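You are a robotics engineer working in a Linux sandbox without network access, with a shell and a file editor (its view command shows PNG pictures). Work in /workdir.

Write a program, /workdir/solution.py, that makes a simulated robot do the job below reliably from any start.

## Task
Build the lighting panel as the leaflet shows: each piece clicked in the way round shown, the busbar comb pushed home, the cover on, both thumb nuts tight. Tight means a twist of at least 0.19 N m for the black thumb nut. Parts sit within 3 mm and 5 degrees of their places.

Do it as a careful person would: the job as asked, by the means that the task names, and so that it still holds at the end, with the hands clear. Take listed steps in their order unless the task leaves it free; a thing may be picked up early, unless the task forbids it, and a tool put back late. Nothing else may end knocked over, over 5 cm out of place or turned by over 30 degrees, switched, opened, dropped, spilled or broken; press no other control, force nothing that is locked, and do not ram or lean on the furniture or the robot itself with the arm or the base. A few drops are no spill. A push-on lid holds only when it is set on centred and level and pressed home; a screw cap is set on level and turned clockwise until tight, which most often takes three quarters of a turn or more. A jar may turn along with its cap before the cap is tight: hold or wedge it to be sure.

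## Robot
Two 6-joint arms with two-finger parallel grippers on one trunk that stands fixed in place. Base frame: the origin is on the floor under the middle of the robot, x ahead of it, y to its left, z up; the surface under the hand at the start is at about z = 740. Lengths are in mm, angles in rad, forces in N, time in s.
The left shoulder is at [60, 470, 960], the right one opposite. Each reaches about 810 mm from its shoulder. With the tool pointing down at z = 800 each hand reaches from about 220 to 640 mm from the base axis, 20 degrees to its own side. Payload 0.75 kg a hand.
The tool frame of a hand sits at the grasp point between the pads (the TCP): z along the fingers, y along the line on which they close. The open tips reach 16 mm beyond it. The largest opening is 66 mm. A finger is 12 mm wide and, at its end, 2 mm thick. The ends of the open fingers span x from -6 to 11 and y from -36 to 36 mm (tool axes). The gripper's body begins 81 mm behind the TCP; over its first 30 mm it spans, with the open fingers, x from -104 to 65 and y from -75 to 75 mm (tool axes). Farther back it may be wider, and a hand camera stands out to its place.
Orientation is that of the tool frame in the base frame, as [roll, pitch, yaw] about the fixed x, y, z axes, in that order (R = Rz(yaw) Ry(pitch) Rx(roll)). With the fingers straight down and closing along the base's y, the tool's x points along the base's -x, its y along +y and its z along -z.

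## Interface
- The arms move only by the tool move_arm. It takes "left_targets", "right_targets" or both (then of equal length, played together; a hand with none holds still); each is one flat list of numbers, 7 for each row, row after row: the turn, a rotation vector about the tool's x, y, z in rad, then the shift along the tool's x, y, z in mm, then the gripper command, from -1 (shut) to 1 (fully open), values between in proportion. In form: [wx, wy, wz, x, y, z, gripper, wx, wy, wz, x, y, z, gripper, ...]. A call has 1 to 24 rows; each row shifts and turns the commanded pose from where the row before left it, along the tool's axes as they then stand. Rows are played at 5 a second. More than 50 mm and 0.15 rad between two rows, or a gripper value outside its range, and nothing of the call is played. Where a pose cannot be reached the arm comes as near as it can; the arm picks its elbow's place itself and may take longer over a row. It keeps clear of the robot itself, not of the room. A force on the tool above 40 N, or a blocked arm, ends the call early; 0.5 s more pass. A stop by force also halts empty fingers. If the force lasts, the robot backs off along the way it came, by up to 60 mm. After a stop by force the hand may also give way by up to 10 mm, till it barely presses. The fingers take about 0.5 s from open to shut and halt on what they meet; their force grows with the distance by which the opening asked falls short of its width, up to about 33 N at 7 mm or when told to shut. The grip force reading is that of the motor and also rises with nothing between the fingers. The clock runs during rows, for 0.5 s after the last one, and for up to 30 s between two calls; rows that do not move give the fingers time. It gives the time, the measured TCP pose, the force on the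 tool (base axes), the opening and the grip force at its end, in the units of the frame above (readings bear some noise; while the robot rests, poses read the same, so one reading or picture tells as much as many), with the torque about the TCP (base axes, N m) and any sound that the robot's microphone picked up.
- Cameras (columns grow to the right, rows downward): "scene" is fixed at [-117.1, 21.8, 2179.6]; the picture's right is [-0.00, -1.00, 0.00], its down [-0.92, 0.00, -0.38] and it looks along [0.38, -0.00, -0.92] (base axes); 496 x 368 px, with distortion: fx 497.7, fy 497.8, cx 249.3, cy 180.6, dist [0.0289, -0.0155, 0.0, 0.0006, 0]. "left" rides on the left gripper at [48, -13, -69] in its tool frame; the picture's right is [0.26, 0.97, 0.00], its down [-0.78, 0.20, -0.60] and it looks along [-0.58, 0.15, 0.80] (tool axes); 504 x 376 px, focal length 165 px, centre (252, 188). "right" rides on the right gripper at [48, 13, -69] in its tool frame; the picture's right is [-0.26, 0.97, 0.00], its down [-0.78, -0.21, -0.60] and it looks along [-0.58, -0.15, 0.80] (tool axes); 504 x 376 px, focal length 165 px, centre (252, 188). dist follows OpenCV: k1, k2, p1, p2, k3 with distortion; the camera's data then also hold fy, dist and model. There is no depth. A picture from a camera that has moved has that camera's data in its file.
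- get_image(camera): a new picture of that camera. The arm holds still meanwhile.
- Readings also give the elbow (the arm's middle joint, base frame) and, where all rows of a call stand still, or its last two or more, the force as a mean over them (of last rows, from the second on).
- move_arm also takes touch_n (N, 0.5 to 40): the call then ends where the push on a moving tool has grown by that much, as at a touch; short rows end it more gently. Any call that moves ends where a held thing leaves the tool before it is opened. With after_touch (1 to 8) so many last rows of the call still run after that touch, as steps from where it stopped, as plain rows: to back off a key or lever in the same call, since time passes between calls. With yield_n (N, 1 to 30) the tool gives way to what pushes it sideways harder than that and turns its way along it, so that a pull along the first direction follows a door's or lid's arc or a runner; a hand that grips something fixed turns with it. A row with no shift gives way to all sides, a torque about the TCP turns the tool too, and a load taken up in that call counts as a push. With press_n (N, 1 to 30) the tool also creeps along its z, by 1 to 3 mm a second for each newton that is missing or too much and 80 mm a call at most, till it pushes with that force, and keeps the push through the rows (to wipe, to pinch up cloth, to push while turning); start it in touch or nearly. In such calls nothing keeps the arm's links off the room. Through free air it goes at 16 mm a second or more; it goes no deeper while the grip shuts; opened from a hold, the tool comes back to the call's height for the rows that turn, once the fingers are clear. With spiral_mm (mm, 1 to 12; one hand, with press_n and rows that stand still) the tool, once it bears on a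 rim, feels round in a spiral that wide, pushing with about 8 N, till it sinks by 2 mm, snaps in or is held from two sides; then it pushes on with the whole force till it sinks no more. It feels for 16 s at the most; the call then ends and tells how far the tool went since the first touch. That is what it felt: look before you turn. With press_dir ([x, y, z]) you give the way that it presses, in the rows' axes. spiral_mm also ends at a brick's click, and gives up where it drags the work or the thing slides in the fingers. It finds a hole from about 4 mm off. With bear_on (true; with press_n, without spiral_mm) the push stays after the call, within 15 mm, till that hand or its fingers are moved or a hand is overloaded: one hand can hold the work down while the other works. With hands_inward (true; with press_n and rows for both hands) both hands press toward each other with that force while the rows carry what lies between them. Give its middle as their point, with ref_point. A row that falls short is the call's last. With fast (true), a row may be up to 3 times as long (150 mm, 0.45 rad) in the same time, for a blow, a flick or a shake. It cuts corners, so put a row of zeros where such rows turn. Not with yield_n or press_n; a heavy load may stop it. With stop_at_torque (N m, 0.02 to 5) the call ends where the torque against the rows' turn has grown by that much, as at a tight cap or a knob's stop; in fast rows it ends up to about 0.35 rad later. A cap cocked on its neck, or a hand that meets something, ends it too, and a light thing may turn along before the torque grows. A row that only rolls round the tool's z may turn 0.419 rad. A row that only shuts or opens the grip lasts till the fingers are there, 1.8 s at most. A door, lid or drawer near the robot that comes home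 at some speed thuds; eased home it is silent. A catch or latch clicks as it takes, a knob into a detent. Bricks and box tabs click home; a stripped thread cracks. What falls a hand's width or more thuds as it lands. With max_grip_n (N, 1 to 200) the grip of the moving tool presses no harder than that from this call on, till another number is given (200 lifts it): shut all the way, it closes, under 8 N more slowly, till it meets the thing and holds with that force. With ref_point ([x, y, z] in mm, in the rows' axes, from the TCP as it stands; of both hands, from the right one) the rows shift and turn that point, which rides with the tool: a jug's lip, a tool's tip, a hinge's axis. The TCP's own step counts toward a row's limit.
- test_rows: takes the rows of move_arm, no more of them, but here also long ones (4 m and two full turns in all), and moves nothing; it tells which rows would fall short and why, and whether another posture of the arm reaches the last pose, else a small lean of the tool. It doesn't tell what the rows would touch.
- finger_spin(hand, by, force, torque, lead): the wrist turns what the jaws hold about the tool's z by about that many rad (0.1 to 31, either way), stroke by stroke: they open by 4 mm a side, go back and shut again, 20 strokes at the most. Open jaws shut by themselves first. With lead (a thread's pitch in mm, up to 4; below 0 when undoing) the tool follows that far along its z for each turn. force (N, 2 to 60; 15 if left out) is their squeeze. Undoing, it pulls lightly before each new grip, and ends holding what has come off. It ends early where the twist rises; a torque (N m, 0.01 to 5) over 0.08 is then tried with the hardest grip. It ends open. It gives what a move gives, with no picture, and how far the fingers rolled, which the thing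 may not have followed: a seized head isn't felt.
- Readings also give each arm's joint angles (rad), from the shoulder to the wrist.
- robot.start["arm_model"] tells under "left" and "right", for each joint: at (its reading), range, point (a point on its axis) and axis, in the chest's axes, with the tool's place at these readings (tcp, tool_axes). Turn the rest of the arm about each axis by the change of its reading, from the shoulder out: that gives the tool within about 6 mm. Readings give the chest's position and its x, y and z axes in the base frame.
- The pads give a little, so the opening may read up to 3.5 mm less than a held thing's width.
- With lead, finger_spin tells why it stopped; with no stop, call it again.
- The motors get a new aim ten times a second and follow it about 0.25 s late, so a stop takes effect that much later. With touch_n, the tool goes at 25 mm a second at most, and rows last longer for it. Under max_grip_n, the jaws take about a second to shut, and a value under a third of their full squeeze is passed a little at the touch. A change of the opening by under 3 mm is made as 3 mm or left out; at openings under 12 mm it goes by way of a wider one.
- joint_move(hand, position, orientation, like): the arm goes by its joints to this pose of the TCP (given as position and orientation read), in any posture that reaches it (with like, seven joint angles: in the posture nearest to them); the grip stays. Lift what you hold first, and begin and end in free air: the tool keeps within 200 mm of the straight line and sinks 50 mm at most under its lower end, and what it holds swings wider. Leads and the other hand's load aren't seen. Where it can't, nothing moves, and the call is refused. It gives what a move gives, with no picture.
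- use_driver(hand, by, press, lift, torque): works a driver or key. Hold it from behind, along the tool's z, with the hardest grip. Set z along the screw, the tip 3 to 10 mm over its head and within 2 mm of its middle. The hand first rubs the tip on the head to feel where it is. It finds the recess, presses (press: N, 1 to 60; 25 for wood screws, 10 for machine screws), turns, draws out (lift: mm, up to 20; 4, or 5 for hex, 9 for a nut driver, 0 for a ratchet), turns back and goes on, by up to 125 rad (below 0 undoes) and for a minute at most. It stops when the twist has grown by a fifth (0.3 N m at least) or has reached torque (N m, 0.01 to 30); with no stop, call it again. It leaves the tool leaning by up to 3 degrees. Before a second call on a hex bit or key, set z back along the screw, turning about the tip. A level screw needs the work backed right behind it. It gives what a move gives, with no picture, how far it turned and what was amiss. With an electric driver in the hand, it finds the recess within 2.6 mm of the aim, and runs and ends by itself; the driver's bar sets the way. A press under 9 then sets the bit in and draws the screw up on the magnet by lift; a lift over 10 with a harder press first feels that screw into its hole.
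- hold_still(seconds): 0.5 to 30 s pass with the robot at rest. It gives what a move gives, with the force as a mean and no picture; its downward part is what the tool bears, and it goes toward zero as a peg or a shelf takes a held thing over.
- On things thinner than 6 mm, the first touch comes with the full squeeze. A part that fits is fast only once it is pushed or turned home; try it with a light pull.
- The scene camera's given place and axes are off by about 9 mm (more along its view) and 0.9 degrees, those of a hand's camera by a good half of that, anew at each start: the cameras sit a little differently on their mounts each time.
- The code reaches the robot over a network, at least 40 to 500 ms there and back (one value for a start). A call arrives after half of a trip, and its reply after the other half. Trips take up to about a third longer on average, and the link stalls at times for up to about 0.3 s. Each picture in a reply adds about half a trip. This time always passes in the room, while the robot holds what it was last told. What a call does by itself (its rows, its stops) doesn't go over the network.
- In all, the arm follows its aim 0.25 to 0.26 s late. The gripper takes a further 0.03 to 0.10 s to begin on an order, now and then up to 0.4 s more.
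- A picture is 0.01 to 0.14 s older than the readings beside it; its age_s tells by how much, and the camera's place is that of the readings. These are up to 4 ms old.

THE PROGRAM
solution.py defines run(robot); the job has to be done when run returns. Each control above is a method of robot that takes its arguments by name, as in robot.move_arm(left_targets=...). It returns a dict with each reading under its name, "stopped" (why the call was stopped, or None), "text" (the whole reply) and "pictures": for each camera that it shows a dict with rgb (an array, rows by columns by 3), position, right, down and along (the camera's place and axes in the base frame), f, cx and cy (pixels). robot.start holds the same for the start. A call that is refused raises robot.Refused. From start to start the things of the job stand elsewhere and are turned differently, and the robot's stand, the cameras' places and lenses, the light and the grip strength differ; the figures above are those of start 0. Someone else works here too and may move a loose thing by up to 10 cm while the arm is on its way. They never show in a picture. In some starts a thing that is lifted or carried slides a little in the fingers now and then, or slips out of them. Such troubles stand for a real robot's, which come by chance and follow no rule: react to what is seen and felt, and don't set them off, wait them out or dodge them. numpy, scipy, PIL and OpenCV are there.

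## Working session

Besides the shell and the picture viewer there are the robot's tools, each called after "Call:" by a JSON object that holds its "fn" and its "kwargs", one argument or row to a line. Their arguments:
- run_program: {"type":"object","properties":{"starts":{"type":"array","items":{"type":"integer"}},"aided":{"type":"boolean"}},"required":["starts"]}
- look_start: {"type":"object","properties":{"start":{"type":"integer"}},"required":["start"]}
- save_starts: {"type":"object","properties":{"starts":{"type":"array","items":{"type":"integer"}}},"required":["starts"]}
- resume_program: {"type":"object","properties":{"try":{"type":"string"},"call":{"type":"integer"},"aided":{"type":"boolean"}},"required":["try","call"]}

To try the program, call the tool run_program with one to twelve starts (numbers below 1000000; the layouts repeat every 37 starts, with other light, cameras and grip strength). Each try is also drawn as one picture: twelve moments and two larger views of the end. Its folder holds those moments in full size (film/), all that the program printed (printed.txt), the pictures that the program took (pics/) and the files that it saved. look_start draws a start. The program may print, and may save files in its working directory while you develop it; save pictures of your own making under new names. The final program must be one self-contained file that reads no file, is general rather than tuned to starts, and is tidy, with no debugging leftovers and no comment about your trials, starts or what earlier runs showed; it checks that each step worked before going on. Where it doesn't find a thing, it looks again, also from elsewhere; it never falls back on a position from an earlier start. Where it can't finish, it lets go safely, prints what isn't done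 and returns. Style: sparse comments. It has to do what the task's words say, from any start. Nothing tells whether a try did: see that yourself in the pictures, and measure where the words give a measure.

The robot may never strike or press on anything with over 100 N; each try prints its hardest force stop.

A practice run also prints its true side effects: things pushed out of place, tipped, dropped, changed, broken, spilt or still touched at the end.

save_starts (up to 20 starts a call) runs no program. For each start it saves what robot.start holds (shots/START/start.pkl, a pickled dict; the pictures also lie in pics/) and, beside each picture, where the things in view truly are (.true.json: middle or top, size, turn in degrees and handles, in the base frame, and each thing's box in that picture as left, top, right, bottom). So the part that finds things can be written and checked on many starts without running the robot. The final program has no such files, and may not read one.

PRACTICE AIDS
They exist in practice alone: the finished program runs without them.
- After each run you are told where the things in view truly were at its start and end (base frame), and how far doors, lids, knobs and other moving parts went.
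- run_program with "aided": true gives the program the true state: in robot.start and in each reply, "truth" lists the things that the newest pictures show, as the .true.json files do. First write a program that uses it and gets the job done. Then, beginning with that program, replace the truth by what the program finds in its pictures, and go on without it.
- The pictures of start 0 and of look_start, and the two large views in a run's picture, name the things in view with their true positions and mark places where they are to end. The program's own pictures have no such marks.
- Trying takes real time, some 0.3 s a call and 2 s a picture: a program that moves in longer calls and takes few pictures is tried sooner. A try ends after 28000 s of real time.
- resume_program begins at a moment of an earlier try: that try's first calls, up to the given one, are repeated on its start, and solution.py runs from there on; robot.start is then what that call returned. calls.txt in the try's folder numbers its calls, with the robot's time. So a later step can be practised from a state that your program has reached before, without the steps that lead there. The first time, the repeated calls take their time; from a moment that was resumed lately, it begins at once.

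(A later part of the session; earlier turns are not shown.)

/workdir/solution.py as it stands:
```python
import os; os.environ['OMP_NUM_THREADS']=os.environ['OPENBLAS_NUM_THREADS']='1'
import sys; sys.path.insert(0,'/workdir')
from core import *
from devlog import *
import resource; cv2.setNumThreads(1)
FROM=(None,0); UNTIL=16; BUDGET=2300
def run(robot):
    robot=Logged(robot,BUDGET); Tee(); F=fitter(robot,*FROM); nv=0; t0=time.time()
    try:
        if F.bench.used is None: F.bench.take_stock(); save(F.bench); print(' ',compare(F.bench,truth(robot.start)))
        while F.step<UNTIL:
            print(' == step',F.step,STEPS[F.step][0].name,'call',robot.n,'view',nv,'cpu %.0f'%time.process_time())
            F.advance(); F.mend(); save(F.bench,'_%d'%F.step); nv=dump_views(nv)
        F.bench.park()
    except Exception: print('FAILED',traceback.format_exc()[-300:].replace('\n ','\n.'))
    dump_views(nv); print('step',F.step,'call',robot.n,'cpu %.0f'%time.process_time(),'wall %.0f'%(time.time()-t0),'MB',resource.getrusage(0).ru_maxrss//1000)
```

```bash
cd /workdir && sed -n 1520,1962p final.py
```

```text
    def check(self, thing, view, earlier):
        others, grain = self.scenery(thing), view.grain(thing.middle)
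        if weigh([view], thing.shape, thing.pose, others).shown < (0.3 if thing.kind is COVER else 0.6):
            return
        thing.looks += 1
        if (thing.looks < 3 or grain < 1.1 * thing.grain) and self.examine(view, earlier, lookalikes(thing, view)):
            return
        fit, sharp = Fit(view, thing.shape, thing.pose, thing.doubt, others), grain < 1.3 * thing.grain
        if not plausible(thing.kind, fit.share, weigh([view], thing.shape, fit.pose, others), 0.65 if sharp else 0.5):
            return self.forget(thing, thing.doubt is not ON_BENCH)
        thing.pose, thing.grain = settled(thing.kind, fit.pose) if sharp else thing.pose, min(grain, thing.grain)
        thing.vote(view, others)

    def discover(self, view, earlier):
        """Examines the patches of a view that have the colour of a missing part."""
        backdrop = Backdrop(view, self.scenery())
        places = np.moveaxis(np.mgrid[190:830:3.0, -740:740:3.0, TABLE + 15:TABLE + 16], 0, -1)[:, :, 0]
        px = view.project(places)[0]
        usable = view.free(px) & (view.grain(places) < COARSE)
        for colour, blur, least, kinds in CLUES:
            like, untried, failures = likeness(view.hue, colour), usable.copy(), 0
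            while failures < 3 and any(map(self.wanted, kinds)):
                clue = view.sample(px, np.float32(np.maximum(like - backdrop.like, 0) * ~backdrop.covered)) * usable
                clue = cv2.GaussianBlur(clue, (0, 0), blur / 3) * untried
                peak = np.unravel_index(clue.argmax(), clue.shape)
                if clue[peak] < least:
                    break
                found = self.examine(view, earlier, guesses(backdrop, px[peak], kinds))
                untried &= np.linalg.norm(places - places[peak], axis=2) > (1.5 if found else 4) * blur
                failures += not found
                if found:
                    self.examine(view, earlier, lookalikes(found, view))
                    backdrop = Backdrop(view, self.scenery())

    def examine(self, view, earlier, rough):
        """Takes in the guess that explains the views best, if need be in place of things that were misread."""
        best, most = None, 0
        for kind, pose in rough:
            size, others = 0.06 * kind.shape.radius + 2, self.scenery(*self.in_the_way(kind, pose))
            kind, pose = max(variants(kind, pose), key=lambda v: weigh([view], v[0].shape, v[1], others, 400).gain)
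            fit = Fit(view, kind.shape, pose, spread((size, size, 1), (0.3, 0.3, 7)), others)
            if fit.share < kind.clarity:
                continue
            pose = settled(kind, fit.pose)
            rivals = self.in_the_way(kind, pose)
            others = self.scenery(*rivals)
            here = weigh([view], kind.shape, fit.pose, others)
            shown = here.shown > (0.4 if kind is COVER else 0.65)
            if plausible(kind, fit.share, here) and shown and not clash(kind, pose, others):
                views = [view] + [v for v in earlier if v.grain(pose[:3, 3]) < COARSE]
                weight = weigh(views, kind.shape, pose, others)
                gain = weight.gain * fit.share - 1.03 * sum(rival.claim(views, others) for rival in rivals)
                if gain > most and plausible(kind, fit.share, weight, 0.8):
                    best, most = (Thing(kind, pose), rivals, views), gain
        return best and self.admit(*best)

    def admit(self, thing, rivals, views):
        self.loose = [t for t in self.loose if t not in rivals] + [thing]
        thing.grain, thing.looks = views[0].grain(thing.middle), max([t.looks for t in rivals], default=0)
        for view in views:
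            thing.vote(view, self.scenery(thing))
        return thing

    def in_the_way(self, kind, pose):
        held = [arm.load for arm in self.arms.values()]
        middle = apply(pose, kind.shape.centre)
        return [t for t in self.loose
                if t not in held and (norm(t.middle - middle) < 7 or clash(kind, pose, [(t.shape, t.pose)]))]

    def forget(self, thing, fell=False):
        self.loose.remove(thing)
        self.lost.append((thing.kind, thing.middle, fell))

    def look(self, target, distance, rank=0, side=np.zeros(3)):
        """A view of a place by the nearer hand that can give one, in a list that is empty if neither can."""
        for arm in sorted(self.arms.values(), key=lambda a: norm(a.root - target) + 150 * bool(a.load) - 60 * a.away):
            view = self.go_and_look(arm, target, distance, rank, side)
            if view:
                return [view]
        return []

    def search(self, kinds, near=None, views=()):
        """Looks the bench over, nearest to a place first, until these kinds of part are accounted for."""
        spots = np.mgrid[230:791:35, -700:701:35, TABLE + 10:TABLE + 11].reshape(3, -1).T
        local = apply(inv(self.survey.base @ self.leaflet), spots)
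        reached = np.hypot(spots[:, 0] - 60, np.abs(spots[:, 1]) - 470) < 760
        spots = spots[reached & ((np.abs(local[:, 0]) > 220) | (local[:, 1] < -20))]
        apart = np.exp(-((spots[:, None] - spots) ** 2).sum(2) / 2 / 110 ** 2)
        middle, scale = (self.survey.base[:3, 3], 600) if near is None else (near, 90)
        weight = np.exp(-np.linalg.norm(spots - middle, axis=1) / scale)
        grain = np.full(len(spots), np.inf)
        for distance, limit, rank in ((250, 2.1, 0), (190, 1.4, 3)):
            earlier = []
            for _ in range(16 if near is None else 6):
                for view in views:
                    self.observe(view, earlier)
                    earlier.append(view)
                    px, depth = view.project(spots)
                    open_view = view.free(px, 20) & (cast(self.scenery(), view.pose[:3, 3], view.rays(px))[0] > depth - 60)
                    grain = np.where(open_view, np.minimum(grain, view.grain(spots)), grain)
                views = []
                if all(self.short(kind) <= 0 for kind in kinds):
                    return
                if (grain < limit).all():
                    break
                k = (apart @ (weight * (grain >= limit)) * (grain >= limit)).argmax()
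                views, grain[apart[k] > 0.85] = self.look(spots[k], distance, rank), 0

    def retrieve(self, kind, near):
        """Looks round a place for a part that has fallen, and may lie any way up and on other things."""
        for offset in (0 * X, -120 * X, 140 * Y, -140 * Y, 120 * X):
            spot = np.r_[(near + offset)[:2], TABLE + 20]
            views = [view for side in (0 * X, Y - 0.4 * X, -Y - 0.4 * X)
                     for view in self.look(spot, 170 + kind.shape.radius, 0, 0.7 * side)]
            for view in views:
                self.observe(view, discover=False)
            if views and self.rummage(kind, views, spot):
                return self.sort_out(FAMILY[kind])

    def recall(self, needed):
        """Looks for the parts that have gone missing, and all over for one of the kind that is needed."""
        lost, self.lost = self.lost, []
        for kind, near, fell in reversed(lost):
            if fell and self.short(kind) > 0:
                self.retrieve(kind, near)
            if self.short(kind) > 0:
                self.search([kind], near)
            if not fell and self.short(kind) > 0:
                self.retrieve(kind, near)
        if self.short(needed) > 0 and not any(t.kind is needed for t in self.loose):
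            self.loose = [t for t in self.loose if not t.spare]
            self.search([needed])
            for y in (0, 330, -330):
                if self.short(needed) > 0:
                    self.retrieve(needed, np.array([450, y, TABLE]))

    def rummage(self, kind, views, spot):
        others = self.scenery()
        backdrops, relief = [Backdrop(view, others) for view in views], Relief(others, spot, 260)
        places, clue, count, known = relief.places + Z * 10, 0, 0, 0
        colours = [kind.shape.colour[0]] + [colour for colour, *_, kinds in CLUES if kind in kinds]
        for backdrop in backdrops:
            view = backdrop.view
            like = np.max([likeness(view.hue, np.multiply(colour, shade)) for colour in colours for shade in (1, 0.7)], axis=0)
            px, depth = view.project(places)
            seen = view.free(px) & (view.grain(places) < COARSE) & (view.sample(px, backdrop.depth) > depth - 10)
            clue, count = clue + view.sample(px, np.float32(np.maximum(like - backdrop.like, 0))) * seen, count + seen
            known = known + view.sample(px, backdrop.like) * seen
        # Rows that show no bench lie beyond its edge.
        on_bench = (known.sum(1) > 0.2 * count.sum(1))[:, None]
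        clue = clue / (count + 0.7) * on_bench * (places[..., 0] > 200) * (places[..., 2] < TABLE + 100)
        clue = cv2.GaussianBlur(clue, (0, 0), kind.shape.radius / 6 + 2)
        due, at = STEPS[len(self.fitted)]
        seats = [self.survey.base @ frame(p=at + short) for short in (0 * Z, COMB_WAY if kind is COMB else 5 * Z) if kind is due]
        best, most, sure = None, 150, False
        for _ in range(4):
            middle = places[np.unravel_index(clue.argmax(), clue.shape)]
            clue[np.linalg.norm((places - middle)[..., :2], axis=2) < kind.shape.radius + 10] = 0
            patch = middle + disc(kind.shape.radius)
            backdrops.sort(key=lambda b: -b.view.free(b.view.project(patch)[0]).mean() / b.view.grain(middle))
            views = [b.view for b in backdrops]
            for pose in seats + fallen_guesses(kind, backdrops, relief, middle):
                pose, share = fit_all(views, kind.shape, pose, spread(0.06 * kind.shape.radius + 2, 8), others)
                weight = weigh(views, kind.shape, pose, others)
                seated = any(norm(gap(seat, pose, kind.shape.centre)[:3]) < 5 for seat in seats)
                possible = seated or apply(pose, kind.skin)[:, 2].min() > TABLE - 5.5 and not clash(kind, pose, others)
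                if possible and plausible(kind, share, weight, 0.92) and weight.gain * share > most:
                    best, most, sure = Thing(kind, settled(kind, pose)), weight.gain * share, weight.lead > 0.1
            if sure:
                break
        return best and self.admit(best, [], views)

    def take_stock(self):
        """Finds the base and all the parts, and looks at the fronts of those that could be mistaken."""
        self.search(FAMILY, views=self.calibrate())
        for thing in list(self.loose):
            if thing in self.loose and thing.margin < 120:
                for view in self.look(thing.middle, 170, 0, thing.pose[:3, 2] * [1, 1, 0]):
                    self.observe(view)
        self.open_up()

    def open_up(self):
        self.floor = TABLE
        corners = [apply(pose, shape.corners)[:, :2] for shape, pose in self.scenery() if shape is not LEAFLET]
        self.used = cv2.convexHull(np.float32(np.vstack(corners)))


# ---------------------------------------------------------------- planning

BALLS = np.array([(3, 2, 11, 6), (2.5, 4, 1, 8), (2, 8, -11, 12), (0, 13, -27, 17), (0, 18, -48, 23), (0, 18, -68, 23)])
PALM_BALLS = np.array([(0, y, -92, 27) for y in (-55, -20, 20, 55)]
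                      + [(42, 0, -85, 33), (-40, 0, -122, 34), (-80, 0, -117, 34), (0, 0, -140, 42), (0, 0, -190, 42)])
REGRASP, HANDOVER, ASKEW = 3.0, 3.5, 8.0
SWEEP, TRIM = 27 * DEG, 3 * DEG


class Grasps:
    """The ways to hold a kind of part: tool poses in its frame, with their widths, openings and costs."""

    def __init__(self, kind, arms):
        rows = []
        for middle, axis, half, penalty in kind.faces:
            y, (u, v) = np.eye(3)[axis], np.delete(np.eye(3), axis, 0)
            width = 2.0 * half[axis]
            for a in np.arange(0, 360, 15 if penalty else 5 if kind is NUT else 10) * DEG:
                z = np.cos(a) * u + np.sin(a) * v
                inside = np.array(half) - 1.8 - 5 * np.abs(np.cross(y, z))
                deepest = min(13.0, *(inside / np.abs(z + 1e-9))[np.abs(z) > 0.3])
                for flip in BOTH:
                    R = np.c_[np.cross(flip * y, z), flip * y, z]
                    depths = np.arange(deepest, min(deepest, 0) - 0.1, -1.0)
                    G = np.array([frame(R, middle + d * z - R @ (TIP * [kind is not NUT, 1, 1])) for d in depths])
                    pts = spanned(G, hand_points(width + 4))
                    good = np.flatnonzero(clearance(pts, BERTH * 0.6, [(kind.shape, np.eye(4))], -1e3) > 1.2)
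                    rows += [(G[k], width, min(66.0, width + 14), penalty + 0.06 * max(0, 9 - depths[k])) for k in good[:5:4]]
        self.kind = kind
        self.pose, self.width, self.opening, self.cost = (np.array(column) for column in zip(*rows))
        self.hand = np.array([apply(G, hand_points(w)) for G, w in zip(self.pose, self.opening)])
        self.askew = np.zeros(len(rows))
        self.passing, self.pitches = self.handovers(*arms)

    def including(self, G):
        """A copy with the present grasp as a last one, which costs more the further it is from a proper one."""
        off = (self.pose - G)[:, :3]
        away = np.linalg.norm(off[..., 3], axis=1) + 35 * np.linalg.norm(off[..., :3], axis=(1, 2))
        more, k = copy.copy(self), np.r_[np.arange(len(away)), away.argmin()]
        for name in ('pose', 'width', 'opening', 'cost', 'hand', 'askew'):
            setattr(more, name, getattr(self, name)[k])
        more.passing, more.pitches = self.passing[k][:, k], self.pitches[k][:, k]
        more.askew[-1] = ASKEW * (away.min() > 12 or G[:3, 1] @ more.pose[-1, :3, 1] < np.cos(7 * DEG))
        more.pose[-1], more.hand[-1], more.cost[-1] = G, apply(G, hand_points(more.opening[-1])), np.inf
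        return more

    def meeting(self, left, right, pitch):
        """Poses in the air in which the two hands can hold the part by these grasps."""
        a, b = self.pose[left], self.pose[right]
        across = b[:, :3, 2] - a[:, :3, 2]
        across /= np.linalg.norm(across, axis=1)[:, None]
        ahead = a[:, :3, 2] + b[:, :3, 2] + 1e-3 * a[:, :3, 0]
        ahead -= across * (ahead * across).sum(1)[:, None]
        ahead /= np.linalg.norm(ahead, axis=1)[:, None]
        M = np.tile(np.eye(4), (len(a), 1, 1))
        M[:, :3, :3] = rot(Y * pitch) @ np.stack([ahead, across, np.cross(ahead, across)], axis=1)
        M[:, :3, 3] = np.array([380.0, 0, 950]) - M[:, :3, :3] @ self.kind.shape.centre
        return M

    def handovers(self, left_arm, right_arm):
        """Cost and pitch of a handover for each left and right grasp."""
        n = len(self.pose)
        fingers = [np.array([np.c_[on_finger(BALLS[:, :3], w, s), BALLS[:, 3]] for w in self.opening]) for s in BOTH]
        balls = np.concatenate([*fingers, np.tile(PALM_BALLS, (n, 1, 1))], axis=1)
        centres, radii = spanned(self.pose, balls[..., :3]).astype(np.float32), balls[0, :, 3]
        cost, pitches = np.full((n, n), np.inf), np.zeros((n, n))
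        for i in range(n * (self.kind is not COVER)):
            j = np.flatnonzero(self.pose[:, :3, 2] @ self.pose[i, :3, 2] < 0.3)
            squares = (centres[j] ** 2).sum(2)[..., None] + (centres[i] ** 2).sum(1) - 2 * centres[j] @ centres[i].T
            room = (np.sqrt(np.maximum(squares, 0)) - radii[:, None] - radii).min((1, 2))
            cost[i, j] = np.where(room > 6, np.exp(-room / 15) * 1.5 + 5 * (self.kind in (COMB, NUT)), np.inf)
        left, right = np.nonzero(np.isfinite(cost))
        options = np.array([0.6, 1.1, 1.55])
        ease = np.array([effort(left_arm, M @ self.pose[left], 0.1, spare=12)
                         + effort(right_arm, M @ self.pose[right], 0.1, spare=12)
                         for M in (self.meeting(left, right, pitch) for pitch in options)])
        cost[left, right] += ease.min(0)
        pitches[left, right] = options[ease.argmin(0)]
        return cost, pitches


def effort(arm, M, lean=0.6, rise=25, spare=2.0):
    """Cost of working at these tool poses; infinite where the arm cannot get there and away."""
    behind, above = M.copy(), M.copy()
    behind[..., :3, 3] -= 45 * M[..., :3, 2]
    above[..., 2, 3] += rise
    room = arm.room(M)
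    fine = (room > spare) & (arm.room(behind) > spare - 4) & (arm.room(above) > spare - 3)
    tilt = np.arccos(np.clip(-M[..., 2, 2], -1, 1))
    cost = lean * (tilt / (45 * DEG)) ** 2 + (0.6 + 2 * lean * lean) * np.exp(-np.maximum(room, 0) / 14)
    return np.where(fine, cost + 100 * np.maximum(overreach(arm, M), 0), np.inf)


def overreach(arm, M):
    """How far the shoulder is past the angle that leaves it the travel for a firm push."""
    return (arm.solve(M) - arm.offset)[..., 1] - (HIGH[1] - 0.055)


def sweep_room(M, sweep, things):
    """The room that fingers, open round a nut, have when rolled both ways from these poses."""
    return np.min([clearance(spanned(M @ frame(rot(Z * s * sweep)), hand_points(34)), 0.0, things) for s in BOTH], axis=0)


class Plan:
    """The cheapest chain of picks, set-downs and handovers that brings a part to its seat."""

    def __init__(self, bench, thing, grasps, seat, failures=()):
        self.bench, self.thing, self.arms, self.things = bench, thing, list(bench.arms.values()), bench.scenery(thing)
        self.holder = next((a for a, arm in enumerate(self.arms) if arm.load is thing), None)
        g = self.grasps = grasps if self.holder is None else grasps.including(inv(self.arms[self.holder].hold))
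        self.slack = np.isinf(g.cost) * 2.5
        self.seats = [seat @ turn for turn in thing.kind.turns[::12 if thing.kind is NUT else 1]]
        seated = np.array([[self.seating(arm, seat) for seat in self.seats] for arm in self.arms])
        self.seat_of, self.seated = seated.argmin(1), seated.min(1) + g.askew
        self.shunned = {what: np.zeros_like(self.seated) for what in ('take', 'set', 'pass', 'fit')}
        for what, arm, G in filter(None, failures):
            self.shunned[what][self.arms.index(arm)] += 3.0 * (np.linalg.norm(g.pose[:, :3, :3] - G[:3, :3], axis=(1, 2)) < 0.3)
        self.seated += self.shunned['fit']
        self.spots, self.staged, self.checked = [], np.zeros((0, *self.seated.shape)), set()
        if self.holder is None:
            self.first, self.starts = self.taking(thing.pose)
        else:
            self.first = np.full(self.seated.shape, np.inf)
            self.first[self.holder, -1] = 0
        if (self.first + self.seated).min() >= REGRASP + 1 + self.first.min() + self.seated.min() < np.inf:
            self.stage()
        while self.solve():
            pass

    def tight(self, cost, M, pts):
        """Adds a cost for little room round the hand, where there is a cost."""
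        k = np.flatnonzero(np.isfinite(cost))
        if len(k):
            pts = pts(k)
            room = np.minimum(*[clearance(pts - d * M[k, None, :3, 2], BERTH, self.things) for d in (0, 22)])
            cost[k] += np.where(room + self.slack[k] > 0.9, np.exp(-np.maximum(room, 0) / 3), np.inf)
        return cost

    def seating(self, arm, seat):
        g, kind = self.grasps, self.thing.kind
        M = seat @ g.pose
        cost = effort(arm, M, 1.2, kind.rise, 4 - 1.5 * self.slack)
        lean = np.arccos(np.clip(-g.pose[:, 2, 2], -1, 1))
        cost[(lean > kind.lean + 2 * DEG * self.slack) | (np.abs(g.pose[:, 1, 1]) < 0.9) | (overreach(arm, M) > 0)] = np.inf
        if kind is NUT:
            cost += (lean / (5 * DEG)) ** 2 + np.where(np.abs(arm.solve(M) - arm.offset)[:, 5] < 2.54, 0, np.inf)
            cost += np.maximum(3 - sweep_room(M, SWEEP, self.things[:1]), 0) / 3
        return self.tight(cost, M, lambda k: spanned(M[k], np.array([hand_points(w + 5) for w in g.width[k]])))

    def taking(self, pose, coarse=1):
        """For each arm and grasp, the cost of taking the part at this pose, and the pose; a nut may be taken any way round."""
        g, kind = self.grasps, self.thing.kind
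        poses = np.array([pose @ turn for turn in kind.turns[:12 if kind is NUT else 1:coarse]])
        costs = np.array([[self.tight(effort(arm, P @ g.pose) + g.cost + self.shunned['take'][a], P @ g.pose,
                                      lambda k: apply(P, g.hand[k])) for a, arm in enumerate(self.arms)] for P in poses])
        return costs.min(0), poses[costs.argmin(0)]

    @property
    def awkward(self):
        """Whether the part had better be drawn to another place than taken where it lies."""
        thing = self.thing
        topples = thing.pose[2, 2] > 0.9 and thing.kind in (NUT, BLANK, STOP, *FAMILY[BLUE_BREAKER])
        perched = apply(thing.pose, thing.kind.skin)[:, 2].min() > TABLE + 6
        return self.holder is None and (not self.moves or self.first.min() > 3.5 and not (topples or perched))

    def dragging(self, ways):
        """Arm, tool pose and shift for drawing the part to a better place, and the first of these ways that will do:
        true for the fingertips behind the part, false for on its top."""
        thing, options = self.thing, []
        body = apply(thing.pose, thing.kind.skin)
        for a, far in itertools.product(np.arange(0, 360, 30) * DEG, (25, 50, 80, 120)):
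            shift = far * np.array([np.cos(a), np.sin(a), 0])
            room = clearance(body + np.linspace(0, 1, 2 + far // 8)[:, None, None] * shift, 0.0, self.things, 0)
            reach = min(norm((thing.middle + shift - arm.root)[:2]) for arm in self.arms)
            inside = self.bench.within(thing.middle + shift) > min(self.bench.within(thing.middle), 20)
            if inside and room.min() > min(room[0] - 0.5, 3):
                taking = self.taking(shifted(thing.pose, shift), 3)[0].min()
                if not self.moves or taking < self.first.min() - 0.7:
                    options.append((min(taking, 6) + max(reach - 600, 0) / 25 - room[-1] / 8 + far / 60, shift))
        options.sort(key=lambda option: option[0])
        tops = Relief([(thing.shape, thing.pose)], thing.middle, thing.shape.radius + 6).places
        flat = (tops[..., 2] - cv2.erode(tops[..., 2], np.ones((6, 6))) < 4) & (tops[..., 2] > body[:, 2].min() + 5)
        tops = tops[::3, ::3][flat[::3, ::3]]
        tops = tops[np.argsort(np.linalg.norm(tops - thing.middle, axis=1))[:30]]
        foot, lengths = np.r_[thing.middle[:2], body[:, 2].min() + 1], np.arange(8, thing.shape.radius + 30, 3)
        for (_, shift), hooked in itertools.product(options[:8], ways):
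            best = self.drawing(foot - np.outer(lengths, unit(shift)) if hooked else tops, shift, 2.5 if hooked else 0.5)
            if best:
                return *best, shift, hooked
        return None

    def drawing(self, spots, shift, berth):
        """The arm and tool pose that best draw the shut fingertips from one of these spots by a shift."""
        thing, Rs, found = self.thing, attitudes((0, 15, 30, 40, 50)), []
        toes = np.array([R @ TIP - Z * 5 * abs(R[2, 0]) for R in Rs])
        M = np.array([frame(R, spot - toe) for spot in spots for R, toe in zip(Rs, toes)]).reshape(-1, 4, 4)
        ends = M + np.outer(np.r_[shift, 0], [0, 0, 0, 1])
        off = np.repeat(np.linalg.norm((spots - thing.middle)[:, :2], axis=1), len(Rs))
        for arm in self.arms:
            cost = effort(arm, M) + effort(arm, ends) + off / 10 + 2 * np.abs(M[:, 2, 1])
            for k in np.argsort(cost)[:min(1500, np.isfinite(cost).sum())]:
                hand = apply(shifted(M[k], Z * 3), hand_points(0))
                if (clearance(hand[None], BERTH, [(thing.shape, thing.pose)], -1e3)[0] > berth
                        and clearance(hand + np.linspace(0, 1, 7)[:, None, None] * shift, BERTH, self.things).min() > 2):
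                    found.append((cost[k], arm, M[k]))
                    break
        return found and min(found, key=lambda option: option[0])[1:]

    def stage(self):
        """Poses at free places, with the cost of each grasp there; neighbours are checked when one is chosen."""
        g, kind = self.grasps, self.thing.kind
        spots, costs = [], []
        places = self.bench.free_places(self.thing)
        for R in kind.rests:
            low = (apply(kind.resting(R, np.zeros(2)), g.hand)[..., 2] - TABLE - BERTH).min(1) + self.slack
            k = np.flatnonzero(low > 1.2)
            M = [kind.resting(rot(Z * a * DEG) @ R, p, p[2]) for p, _ in places for a in range(0, 360, 30)]
            M = np.reshape(M, (-1, 4, 4))
            cost = np.full((len(M), 2, len(g.pose)), np.inf)
            for a, arm in enumerate(self.arms):
                cost[:, a, k] = (effort(arm, M[:, None] @ g.pose[k], spare=8 - 2 * self.slack[k]) + np.exp(-low[k] / 3)
                                 + np.repeat([c for _, c in places], 12)[:, None])
            spots.append(M)
            costs.append(cost)
        self.spots, self.staged = np.concatenate(spots), np.concatenate(costs)

    def solve(self):
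        """Finds the cheapest chain; true if it uses a place that had yet to be checked, so that it must be found anew."""
        g = self.grasps
        passing = np.array([g.passing, g.passing.T]) + g.askew[:, None] + self.shunned['pass'][::-1, None]
        levels = [(self.seated, None, None, None)]
        for _ in range(4):
            value = levels[-1][0]
            down = self.staged + (self.staged + value + g.cost).min((1, 2))[:, None, None]
            over = passing + (value + g.cost)[::-1, None]
            options = np.array([value, down.min(0, initial=np.inf) + REGRASP + self.shunned['set'], over.min(2) + HANDOVER])
            levels.append((options.min(0), options.argmin(0), down, over))
        total = self.first + levels[-1][0]
        self.cost, self.moves, used = total.min(), [], set()
        if self.cost == np.inf:
            return False
        a, k = np.unravel_index(total.argmin(), total.shape)
        if self.holder is None:
            self.moves.append(('take', self.arms[a], k, self.starts[a, k]))
        for (value, *_), (_, choice, down, over) in reversed(list(itertools.pairwise(levels))):
            if choice[a, k] == 1:
                s = down[:, a, k].argmin()
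                self.moves.append(('set', self.arms[a], k, self.spots[s]))
                used.add((s, a))
                a, k = np.unravel_index((self.staged[s] + value + g.cost).argmin(), value.shape)
                self.moves.append(('take', self.arms[a], k, self.spots[s]))
                used.add((s, a))
            elif choice[a, k] == 2:
                other = over[a, k].argmin()
                left, right = (other, k) if a else (k, other)
```

```bash
cd /workdir && sed -n 1962,2045p final.py; echo ......; tail -22 final.py
```

```text
                left, right = (other, k) if a else (k, other)
                a, k = 1 - a, other
                self.moves.append(('pass', self.arms[a], k, g.meeting([left], [right], g.pitches[left, right])[0]))
        self.moves.append(('fit', self.arms[a], k, self.seats[self.seat_of[a, k]]))
        used -= self.checked
        for s, a in used:
            self.tight(self.staged[s, a], self.spots[s] @ g.pose, lambda k: apply(self.spots[s], g.hand[k]))
        self.checked |= used
        return bool(used)


# ---------------------------------------------------------------- handling

IN_HAND = spread((1.5, 0.7, 1.5), (1, 3, 1.5)), spread((5, 1, 5), (2, 10, 4))
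UPRIGHT = spread((1.5, 0.3, 1.0), 0.3), spread((4, 0.3, 3), (0.3, 2, 0.3))


class Hands:
    """Picking up, handing over and setting down. A grasp is (tool pose in the part's frame, width, opening)."""

    def __init__(self, bench):
        self.bench = bench

    def close_in(self, arm, thing, grasp, pose):
        """Moves in from behind a grasp and shuts the fingers on the part."""
        G, width, opening = grasp
        M, before = pose @ G, thing.pose
        arm.grip = opening / 33 - 1

        def untouched():
            return norm(gap(before, thing.pose, thing.shape.centre)[:3]) < 4

        depths = np.arange(15, 61, 3)
        fingers = np.array([apply(back(G, depth), hand_points(width - 8)) for depth in depths])
        entry = depths[(clearance(fingers, 0.0, [(thing.shape, np.eye(4))], -1e3) > 0).argmax()]
        arm.line(back(M, entry + 2))
        for short, within in {entry: 2.5, 15: 2.5, 0: 1.3}.items():
            if untouched():
                arm.settle(back(M, short), TIP, within, 3)
        hold = inv(arm.pose) @ pose
        hold[1, 3] -= apply(hold, G[:3, 3])[1]
        if untouched() and norm(gap(M, arm.pose, TIP)[:3]) < 7:
            arm.jaws(0, rest=1)
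        if not -4.5 < arm.width - width < 3:
            arm.jaws(opening, rest=1)
            arm.line(back(M, entry + 30))
            raise Trouble('the fingers missed the %s' % thing.kind.name)
        arm.load, arm.hold, arm.taken, arm.misfit = thing, hold, hold, False
        arm.span = width - 5, max(width, arm.width) + 3

    def approach(self, arm, thing, M):
        """Goes to a pose behind M and gives the pose that the part is seen in from there."""
        bench, kind, before = self.bench, thing.kind, thing.pose
        bench.park(bench.other(arm))
        arm.grip = 1.0
        M = back(M, 45)
        bench.travel(arm, arm.raised(arm.solve(M), max(0.0, TABLE + 75 - M[2, 3])))
        view = bench.picture(arm)
        bench.observe(view)
        if thing not in bench.loose or thing.kind is not kind or norm(gap(before, thing.pose)[3:]) > 0.3:
            raise Changed('the %s is not as it was' % kind.name)
        fit = Fit(view, thing.shape, thing.pose, thing.doubt, bench.scenery(thing))
        weight = weigh([view], thing.shape, fit.pose, bench.scenery(thing))
        if not plausible(kind, fit.share, weight, 0.65):
            bench.forget(thing, thing.doubt is not ON_BENCH)
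            raise Changed('the %s is not where it was' % kind.name)
        return fit.pose

    def drag(self, thing, arm, M, shift, hooked):
        local = inv(thing.pose) @ M
        M = self.approach(arm, thing, M) @ local
        arm.grip = -1.0
        arm.line(shifted(back(M, 8), Z * (22 if hooked else 5)))
        arm.settle(shifted(M, Z * 4), TIP, 2.0, 3)
        if not hooked:
            arm.bear(shifted(M, -Z), TIP, [-Z * 2, -Z * 4])
        start = arm.pose
        arm.line(shifted(start, shift), 0.3, force=unit(shift) if hooked else 3 * unit(shift) - 7 * Z)
        slack = 5 * hooked * unit(shift)
        thing.pose = shifted(thing.pose, gap(start, arm.pose, TIP)[:3] * [1, 1, 0] - slack)
        arm.relax()
        arm.line(shifted(back(arm.pose, 30), Z * 25 - 2 * slack))
        arm.jaws(66, rest=1)
        self.bench.observe(self.bench.picture(arm))
......
                try:
                    self.recover()
                    if arm.load:
                        self.put_down(arm)
                    self.bench.park(arm)
                    break
                except (Trouble, self.bench.robot.Refused) as trouble:
                    print('The %s hand was not cleared: %s.' % (arm.hand, trouble))


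def run(robot):
    fitter = Fitter(robot)
    try:
        fitter.bench.take_stock()
        while fitter.step < len(STEPS):
            fitter.advance()
            fitter.mend()
        print('All parts are on, but not all are clicked in.' if fitter.unclipped else 'The panel is built.')
    except (Trouble, robot.Refused) as trouble:
        print('Gave up: %s. Not fitted: %s.' % (trouble, ', '.join(kind.name for kind, _ in STEPS[fitter.step:])))
    finally:
        fitter.leave()
```

```bash
cd /workdir && cp final.py final_064.py && cp final.py solution.py && python -c "import ast;ast.parse(open('solution.py').read())" && grep -n "open(\|pickle\|import os\|import sys\|truth" solution.py; md5sum solution.py
```

```text
52ef3d113b0be83e43a0cc90fa7b53e7  solution.py
```

Call:
{"fn": "run_program", "kwargs": {
  "starts": [422,423,424,425,426,427,428,429],
  "aided": false
}}

```text
start 422: the program ran to its end; ended at 2489 s after 1309 calls; force stops 0; side effects: none; picture: runs/064_start422/film.png
truly, at the start (base frame, mm): busbar comb middle [585.0, 195.0, 748.0], turned -104.0 degrees; white panel cover middle [411.0, 465.0, 766.0], turned 90.0 degrees; blue neutral bar middle [638.0, 504.0, 748.0], turned -161.0 degrees; green earth bar middle [574.0, 341.0, 748.0], turned -59.0 degrees; red main switch middle [453.0, -151.0, 758.0], turned -70.0 degrees; black earth leakage trip middle [263.0, 110.0, 758.0], turned -93.0 degrees; green breaker middle [341.0, -208.0, 778.0], turned -72.0 degrees; green breaker middle [375.0, -55.0, 778.0], turned -93.0 degrees; yellow breaker middle [321.0, -264.0, 778.0], turned -91.0 degrees; blue breaker middle [308.0, -128.0, 778.0], turned -80.0 degrees; blue breaker middle [476.0, -74.0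, 778.0], turned -102.0 degrees; grey time switch middle [586.0, -318.0, 758.0], turned -138.0 degrees; white blanking piece middle [582.0, -57.0, 749.0], turned -89.0 degrees; black end stop middle [460.0, -268.0, 745.0], turned -98.0 degrees; black thumb nut middle [449.0, -361.0, 748.0], turned -120.0 degrees; black thumb nut middle [334.0, -338.0, 748.0], turned 111.0 degrees
truly, at the end (base frame, mm): white panel cover middle [425.0, 126.0, 790.0], turned -90.0 degrees; red main switch middle [425.0, 215.0, 784.0], turned -90.0 degrees; black earth leakage trip middle [425.0, 179.0, 784.0], turned -90.0 degrees; green breaker middle [425.0, 134.0, 784.0], turned -90.0 degrees; green breaker middle [425.0, 152.0, 784.0], turned -90.0 degrees; yellow breaker middle [425.0, 116.0, 784.0], turned -90.0 degrees; blue breaker middle [425.0, 98.0, 784.0], turned -90.0 degrees; blue breaker middle [425.0, 80.0, 784.0], turned -90.0 degrees; grey time switch middle [425.0, 53.0, 782.0], turned -90.0 degrees; white blanking piece middle [425.0, 26.0, 779.0], turned -90.0 degrees; black thumb nut middle [425.0, 254.0, 802.0], turned 12.0 degrees; black thumb nut middle [425.0, -4.0, 802.0], turned 14.0 degrees
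Setback: the green breaker slipped.
Setback: the yellow breaker slipped.
Setback: the yellow breaker slipped.
The panel is built.

start 423: the program ran to its end; ended at 1938 s after 1140 calls; force stops 0; side effects: none; picture: runs/064_start423/film.png
truly, at the start (base frame, mm): busbar comb middle [262.0, -174.0, 748.0], turned 53.0 degrees; white panel cover middle [403.0, 323.0, 766.0], turned 75.0 degrees; blue neutral bar middle [569.0, 153.0, 748.0], turned 97.0 degrees; green earth bar middle [731.0, 344.0, 748.0], turned -179.0 degrees; red main switch middle [588.0, -308.0, 758.0], turned 8.0 degrees; black earth leakage trip middle [517.0, -554.0, 758.0], turned 55.0 degrees; green breaker middle [285.0, -412.0, 778.0], turned -81.0 degrees; green breaker middle [424.0, -259.0, 778.0], turned -95.0 degrees; yellow breaker middle [452.0, -461.0, 778.0], turned -111.0 degrees; blue breaker middle [300.0, -266.0, 778.0], turned -67.0 degrees; blue breaker middle [461.0, -351.0, 778.0], turned -95.0 degrees; grey time switch middle [591.0, -145.0, 758.0], turned 178.0 degrees; white blanking piece middle [681.0, -398.0, 749.0], turned -127.0 degrees; black end stop middle [553.0, 21.0, 745.0], turned -169.0 degrees; black thumb nut middle [618.0, -529.0, 748.0], turned 41.0 degrees; black thumb nut middle [604.0, -388.0, 748.0], turned -13.0 degrees
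truly, at the end (base frame, mm): white panel cover middle [425.0, -75.0, 790.0], turned -90.0 degrees; red main switch middle [425.0, 15.0, 784.0], turned -90.0 degrees; black earth leakage trip middle [425.0, -21.0, 784.0], turned -90.0 degrees; green breaker middle [425.0, -66.0, 784.0], turned -90.0 degrees; green breaker middle [425.0, -48.0, 784.0], turned -90.0 degrees; yellow breaker middle [425.0, -84.0, 784.0], turned -90.0 degrees; blue breaker middle [425.0, -120.0, 784.0], turned -90.0 degrees; blue breaker middle [425.0, -102.0, 784.0], turned -90.0 degrees; grey time switch middle [425.0, -147.0, 782.0], turned -90.0 degrees; white blanking piece middle [425.0, -174.0, 779.0], turned -90.0 degrees; black thumb nut middle [425.0, -204.0, 802.0], turned -150.0 degrees; black thumb nut middle [425.0, 54.0, 802.0], turned -107.0 degrees
The panel is built.

start 424: the program ran to its end; ended at 2193 s after 1291 calls; force stops 0; side effects: none; picture: runs/064_start424/film.png
truly, at the start (base frame, mm): busbar comb middle [584.0, 82.0, 748.0], turned 97.0 degrees; white panel cover middle [380.0, 402.0, 766.0], turned -179.0 degrees; blue neutral bar middle [661.0, 557.0, 748.0], turned -108.0 degrees; green earth bar middle [561.0, 325.0, 748.0], turned -84.0 degrees; red main switch middle [546.0, -283.0, 758.0], turned -92.0 degrees; black earth leakage trip middle [282.0, -1.0, 758.0], turned 45.0 degrees; green breaker middle [344.0, -205.0, 778.0], turned -87.0 degrees; green breaker middle [424.0, -111.0, 778.0], turned -86.0 degrees; yellow breaker middle [368.0, -306.0, 778.0], turned -110.0 degrees; blue breaker middle [292.0, -94.0, 778.0], turned -82.0 degrees; blue breaker middle [445.0, -231.0, 778.0], turned -97.0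 degrees; grey time switch middle [595.0, -148.0, 758.0], turned 16.0 degrees; white blanking piece middle [317.0, 111.0, 774.0], turned 179.0 degrees; black end stop middle [587.0, -34.0, 745.0], turned -145.0 degrees; black thumb nut middle [659.0, -261.0, 748.0], turned 18.0 degrees; black thumb nut middle [458.0, -65.0, 748.0], turned 29.0 degrees
truly, at the end (base frame, mm): white panel cover middle [425.0, 126.0, 790.0], turned -90.0 degrees; red main switch middle [425.0, 215.0, 784.0], turned -90.0 degrees; black earth leakage trip middle [425.0, 179.0, 784.0], turned -89.0 degrees; green breaker middle [425.0, 134.0, 784.0], turned -90.0 degrees; green breaker middle [425.0, 152.0, 784.0], turned -90.0 degrees; yellow breaker middle [425.0, 116.0, 784.0], turned -90.0 degrees; blue breaker middle [425.0, 98.0, 784.0], turned -90.0 degrees; blue breaker middle [425.0, 80.0, 784.0], turned -90.0 degrees; grey time switch middle [425.0, 53.0, 782.0], turned -90.0 degrees; white blanking piece middle [425.0, 26.0, 779.0], turned -90.0 degrees; black thumb nut middle [425.0, -4.0, 802.0], turned -117.0 degrees; black thumb nut middle [425.0, 254.0, 802.0], turned 57.0 degrees
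Setback: the grey time switch is not as it was.
Setback: the cover is not seated.
The panel is built.

start 425: the program ran to its end; ended at 2323 s after 1406 calls; force stops 2, the hardest at 46 N; side effects: none; picture: runs/064_start425/film.png
truly, at the start (base frame, mm): busbar comb middle [361.0, -76.0, 748.0], turned -12.0 degrees; white panel cover middle [399.0, 385.0, 766.0], turned -86.0 degrees; blue neutral bar middle [716.0, 431.0, 748.0], turned -172.0 degrees; green earth bar middle [577.0, 441.0, 748.0], turned -99.0 degrees; red main switch middle [647.0, -386.0, 758.0], turned -105.0 degrees; black earth leakage trip middle [340.0, -143.0, 778.0], turned -90.0 degrees; green breaker middle [354.0, -256.0, 778.0], turned -106.0 degrees; green breaker middle [478.0, -117.0, 778.0], turned -81.0 degrees; yellow breaker middle [414.0, -317.0, 778.0], turned -87.0 degrees; blue breaker middle [347.0, -199.0, 778.0], turned -84.0 degrees; blue breaker middle [579.0, -197.0, 778.0], turned -112.0 degrees; grey time switch middle [633.0, 176.0, 758.0], turned -5.0 degrees; white blanking piece middle [698.0, -229.0, 749.0], turned -96.0 degrees; black end stop middle [632.0, 37.0, 745.0], turned -81.0 degrees; black thumb nut middle [329.0, -450.0, 748.0], turned 118.0 degrees; black thumb nut middle [433.0, -407.0, 748.0], turned -31.0 degrees
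truly, at the end (base frame, mm): white panel cover middle [476.0, 75.0, 790.0], turned -90.0 degrees; red main switch middle [475.0, 165.0, 784.0], turned -90.0 degrees; black earth leakage trip middle [475.0, 129.0, 784.0], turned -90.0 degrees; green breaker middle [475.0, 84.0, 784.0], turned -90.0 degrees; green breaker middle [475.0, 102.0, 784.0], turned -90.0 degrees; yellow breaker middle [475.0, 66.0, 784.0], turned -90.0 degrees; blue breaker middle [475.0, 48.0, 784.0], turned -90.0 degrees; blue breaker middle [475.0, 30.0, 784.0], turned -90.0 degrees; grey time switch middle [475.0, 3.0, 782.0], turned -90.0 degrees; white blanking piece middle [475.0, -24.0, 779.0], turned -90.0 degrees; black thumb nut middle [475.0, -54.0, 802.0], turned -103.0 degrees; black thumb nut middle [475.0, 204.0, 802.0], turned -111.0 degrees
Setback: the right arm was stopped: stopped in row 2 (right hand): the force on the tool passed its limit at 46 N (the readings are from after the stop); the commanded pose is now the measured one.
Setback: the right arm was stopped: stopped in row 3 (right hand): the force on the tool passed its limit at 44 N (the readings are from after the stop); the commanded pose is now the measured one.
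Setback: the white panel cover slipped.
The panel is built.

start 426: the program ran to its end; ended at 2351 s after 1318 calls; force stops 0; side effects: none; picture: runs/064_start426/film.png
truly, at the start (base frame, mm): busbar comb middle [580.0, 115.0, 748.0], turned -43.0 degrees; white panel cover middle [344.0, 412.0, 766.0], turned -90.0 degrees; blue neutral bar middle [516.0, 279.0, 748.0], turned -24.0 degrees; green earth bar middle [566.0, 453.0, 748.0], turned 130.0 degrees; red main switch middle [301.0, -406.0, 758.0], turned -140.0 degrees; black earth leakage trip middle [278.0, 20.0, 758.0], turned -10.0 degrees; green breaker middle [423.0, -196.0, 778.0], turned -108.0 degrees; green breaker middle [503.0, -112.0, 778.0], turned -77.0 degrees; yellow breaker middle [340.0, -259.0, 778.0], turned -114.0 degrees; blue breaker middle [397.0, -98.0, 778.0], turned -84.0 degrees; blue breaker middle [528.0, -171.0, 778.0], turned -93.0 degrees; grey time switch middle [561.0, -283.0, 758.0], turned -137.0 degrees; white blanking piece middle [415.0, -356.0, 749.0], turned 48.0 degrees; black end stop middle [454.0, -262.0, 745.0], turned -111.0 degrees; black thumb nut middle [567.0, -38.0, 748.0], turned 127.0 degrees; black thumb nut middle [491.0, -434.0, 748.0], turned 5.0 degrees
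truly, at the end (base frame, mm): white panel cover middle [425.0, 75.0, 790.0], turned -90.0 degrees; red main switch middle [425.0, 165.0, 784.0], turned -90.0 degrees; black earth leakage trip middle [425.0, 129.0, 784.0], turned -90.0 degrees; green breaker middle [425.0, 84.0, 784.0], turned -90.0 degrees; green breaker middle [425.0, 102.0, 784.0], turned -90.0 degrees; yellow breaker middle [425.0, 66.0, 784.0], turned -90.0 degrees; blue breaker middle [425.0, 30.0, 784.0], turned -90.0 degrees; blue breaker middle [425.0, 48.0, 784.0], turned -89.0 degrees; grey time switch middle [425.0, 3.0, 782.0], turned -90.0 degrees; white blanking piece middle [425.0, -24.0, 779.0], turned -90.0 degrees; black thumb nut middle [425.0, -54.0, 802.0], turned 52.0 degrees; black thumb nut middle [425.0, 204.0, 802.0], turned -36.0 degrees
Setback: the green earth bar did not click in.
Setback: the green earth bar did not click in.
Setback: the green earth bar did not click in.
Setback: the green earth bar is not held as was thought.
The panel is built.

start 427: the program ran to its end; ended at 2216 s after 1191 calls; force stops 0; side effects: none; picture: runs/064_start427/film.png
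truly, at the start (base frame, mm): busbar comb middle [271.0, 1.0, 748.0], turned -113.0 degrees; white panel cover middle [408.0, 399.0, 766.0], turned -87.0 degrees; blue neutral bar middle [698.0, 406.0, 748.0], turned -41.0 degrees; green earth bar middle [653.0, 327.0, 748.0], turned -175.0 degrees; red main switch middle [715.0, -325.0, 758.0], turned -103.0 degrees; black earth leakage trip middle [268.0, -182.0, 758.0], turned -99.0 degrees; green breaker middle [310.0, -314.0, 778.0], turned -94.0 degrees; green breaker middle [453.0, -167.0, 778.0], turned -85.0 degrees; yellow breaker middle [294.0, -360.0, 778.0], turned -83.0 degrees; blue breaker middle [368.0, -239.0, 778.0], turned -101.0 degrees; blue breaker middle [525.0, -307.0, 778.0], turned -106.0 degrees; grey time switch middle [602.0, -488.0, 758.0], turned 111.0 degrees; white blanking piece middle [563.0, -204.0, 749.0], turned 153.0 degrees; black end stop middle [467.0, -235.0, 745.0], turned 12.0 degrees; black thumb nut middle [445.0, -470.0, 748.0], turned 62.0 degrees; black thumb nut middle [417.0, -327.0, 748.0], turned 38.0 degrees
truly, at the end (base frame, mm): white panel cover middle [424.0, 26.0, 790.0], turned -90.0 degrees; red main switch middle [425.0, 115.0, 784.0], turned -90.0 degrees; black earth leakage trip middle [425.0, 79.0, 784.0], turned -90.0 degrees; green breaker middle [425.0, 34.0, 784.0], turned -90.0 degrees; green breaker middle [425.0, 52.0, 784.0], turned -90.0 degrees; yellow breaker middle [425.0, 16.0, 784.0], turned -90.0 degrees; blue breaker middle [425.0, -20.0, 784.0], turned -90.0 degrees; blue breaker middle [425.0, -2.0, 784.0], turned -90.0 degrees; grey time switch middle [425.0, -47.0, 782.0], turned -90.0 degrees; white blanking piece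 middle [425.0, -74.0, 779.0], turned 90.0 degrees; black thumb nut middle [425.0, 154.0, 802.0], turned -135.0 degrees; black thumb nut middle [425.0, -104.0, 802.0], turned 43.0 degrees
The panel is built.

start 428: the program ran to its end; ended at 3103 s after 1592 calls; force stops 0; side effects: none; picture: runs/064_start428/film.png
truly, at the start (base frame, mm): busbar comb middle [579.0, 177.0, 748.0], turned -56.0 degrees; white panel cover middle [345.0, 450.0, 766.0], turned -91.0 degrees; blue neutral bar middle [581.0, 434.0, 748.0], turned 175.0 degrees; green earth bar middle [657.0, 522.0, 748.0], turned 5.0 degrees; red main switch middle [575.0, -119.0, 758.0], turned 59.0 degrees; black earth leakage trip middle [282.0, -14.0, 758.0], turned 171.0 degrees; green breaker middle [303.0, -189.0, 778.0], turned -91.0 degrees; green breaker middle [449.0, -81.0, 778.0], turned -80.0 degrees; yellow breaker middle [299.0, -241.0, 778.0], turned -116.0 degrees; blue breaker middle [362.0, -141.0, 778.0], turned -106.0 degrees; blue breaker middle [436.0, -233.0, 778.0], turned -66.0 degrees; grey time switch middle [656.0, -253.0, 758.0], turned 71.0 degrees; white blanking piece middle [355.0, -345.0, 749.0], turned 121.0 degrees; black end stop middle [448.0, -349.0, 745.0], turned -25.0 degrees; black thumb nut middle [574.0, -3.0, 748.0], turned 26.0 degrees; black thumb nut middle [472.0, -173.0, 748.0], turned -145.0 degrees
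truly, at the end (base frame, mm): white panel cover middle [425.0, 126.0, 790.0], turned -90.0 degrees; red main switch middle [425.0, 215.0, 784.0], turned -90.0 degrees; black earth leakage trip middle [425.0, 179.0, 784.0], turned -90.0 degrees; green breaker middle [425.0, 134.0, 784.0], turned -91.0 degrees; green breaker middle [425.0, 152.0, 784.0], turned -90.0 degrees; yellow breaker middle [425.0, 116.0, 784.0], turned -90.0 degrees; blue breaker middle [425.0, 80.0, 784.0], turned -90.0 degrees; blue breaker middle [425.0, 98.0, 784.0], turned -90.0 degrees; grey time switch middle [425.0, 53.0, 782.0], turned -90.0 degrees; white blanking piece middle [425.0, 26.0, 779.0], turned -90.0 degrees; black thumb nut middle [425.0, 254.0, 802.0], turned -33.0 degrees; black thumb nut middle [425.0, -4.0, 802.0], turned -71.0 degrees
Setback: the green breaker slipped.
Setback: the grey time switch slipped.
Setback: the busbar comb slipped.
Setback: the busbar comb is not as it was.
Setback: the busbar comb is not as it was.
Setback: the busbar comb is not as it was.
Setback: the busbar comb is not as it was.
Setback: the fingers missed the busbar comb.
Setback: the busbar comb is not as it was.
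Setback: the busbar comb slipped.
The panel is built.

start 429: the program ran to its end; ended at 2388 s after 1228 calls; force stops 0; side effects: none; picture: runs/064_start429/film.png
truly, at the start (base frame, mm): busbar comb middle [562.0, -32.0, 748.0], turned 130.0 degrees; white panel cover middle [364.0, 178.0, 766.0], turned -81.0 degrees; blue neutral bar middle [632.0, 153.0, 748.0], turned 29.0 degrees; green earth bar middle [591.0, 287.0, 748.0], turned 57.0 degrees; red main switch middle [369.0, -683.0, 758.0], turned 20.0 degrees; black earth leakage trip middle [288.0, -354.0, 758.0], turned 71.0 degrees; green breaker middle [289.0, -496.0, 778.0], turned -90.0 degrees; green breaker middle [429.0, -405.0, 778.0], turned -100.0 degrees; yellow breaker middle [327.0, -590.0, 778.0], turned -68.0 degrees; blue breaker middle [314.0, -451.0, 778.0], turned -97.0 degrees; blue breaker middle [403.0, -495.0, 778.0], turned -88.0 degrees; grey time switch middle [570.0, -474.0, 758.0], turned 70.0 degrees; white blanking piece middle [596.0, -272.0, 749.0], turned 165.0 degrees; black end stop middle [701.0, -661.0, 745.0], turned 10.0 degrees; black thumb nut middle [475.0, -587.0, 748.0], turned 45.0 degrees; black thumb nut middle [580.0, -377.0, 748.0], turned 109.0 degrees
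truly, at the end (base frame, mm): busbar comb middle [383.0, -174.0, 762.0], turned -90.0 degrees; white panel cover middle [424.0, -176.0, 790.0], turned -90.0 degrees; blue neutral bar middle [495.0, -117.0, 756.0], turned -90.0 degrees; green earth bar middle [495.0, -233.0, 756.0], turned 90.0 degrees; red main switch middle [425.0, -85.0, 784.0], turned -90.0 degrees; black earth leakage trip middle [425.0, -121.0, 784.0], turned -90.0 degrees; green breaker middle [425.0, -166.0, 784.0], turned -90.0 degrees; green breaker middle [425.0, -148.0, 784.0], turned -90.0 degrees; yellow breaker middle [425.0, -184.0, 784.0], turned -90.0 degrees; blue breaker middle [425.0, -220.0, 784.0], turned -90.0 degrees; blue breaker middle [425.0, -202.0, 784.0], turned -90.0 degrees; grey time switch middle [425.0, -247.0, 782.0], turned -90.0 degrees; white blanking piece middle [425.0, -274.0, 779.0], turned -90.0 degrees; black thumb nut middle [425.0, -46.0, 802.0], turned -72.0 degrees; black thumb nut middle [425.0, -304.0, 802.0], turned -87.0 degrees
Setback: the grey time switch is not held as was thought.
The panel is built.
```

```bash
cd /workdir && ls runs/064_start428 runs/064_start428/film; ls runs/064_start428/pics | wc -l; head -5 runs/064_start428/calls.txt | cut -c1-250; for d in runs/064_*; do echo $d $(grep -o "snap\|pop\|thud\|crack" $d/calls.txt | sort | uniq -c | tr '\n' ' '); done
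```

```text
runs/064_start428:
calls.txt
film
film.png
pics
printed.txt
solution.py

runs/064_start428/film:
00_0s.png
01_56s.png
02_139s.png
03_290s.png
04_451s.png
05_696s.png
06_960s.png
07_1185s.png
08_1476s.png
09_2103s.png
10_2585s.png
11_3103s.png
452
1 1.8 s joint_move
2 6.2 s move_arm
3 7.0 s joint_move
4 9.5 s move_arm
5 9.6 s get_image
runs/064_start422
runs/064_start423
runs/064_start424
runs/064_start425
runs/064_start426
runs/064_start427
runs/064_start428
runs/064_start429
```

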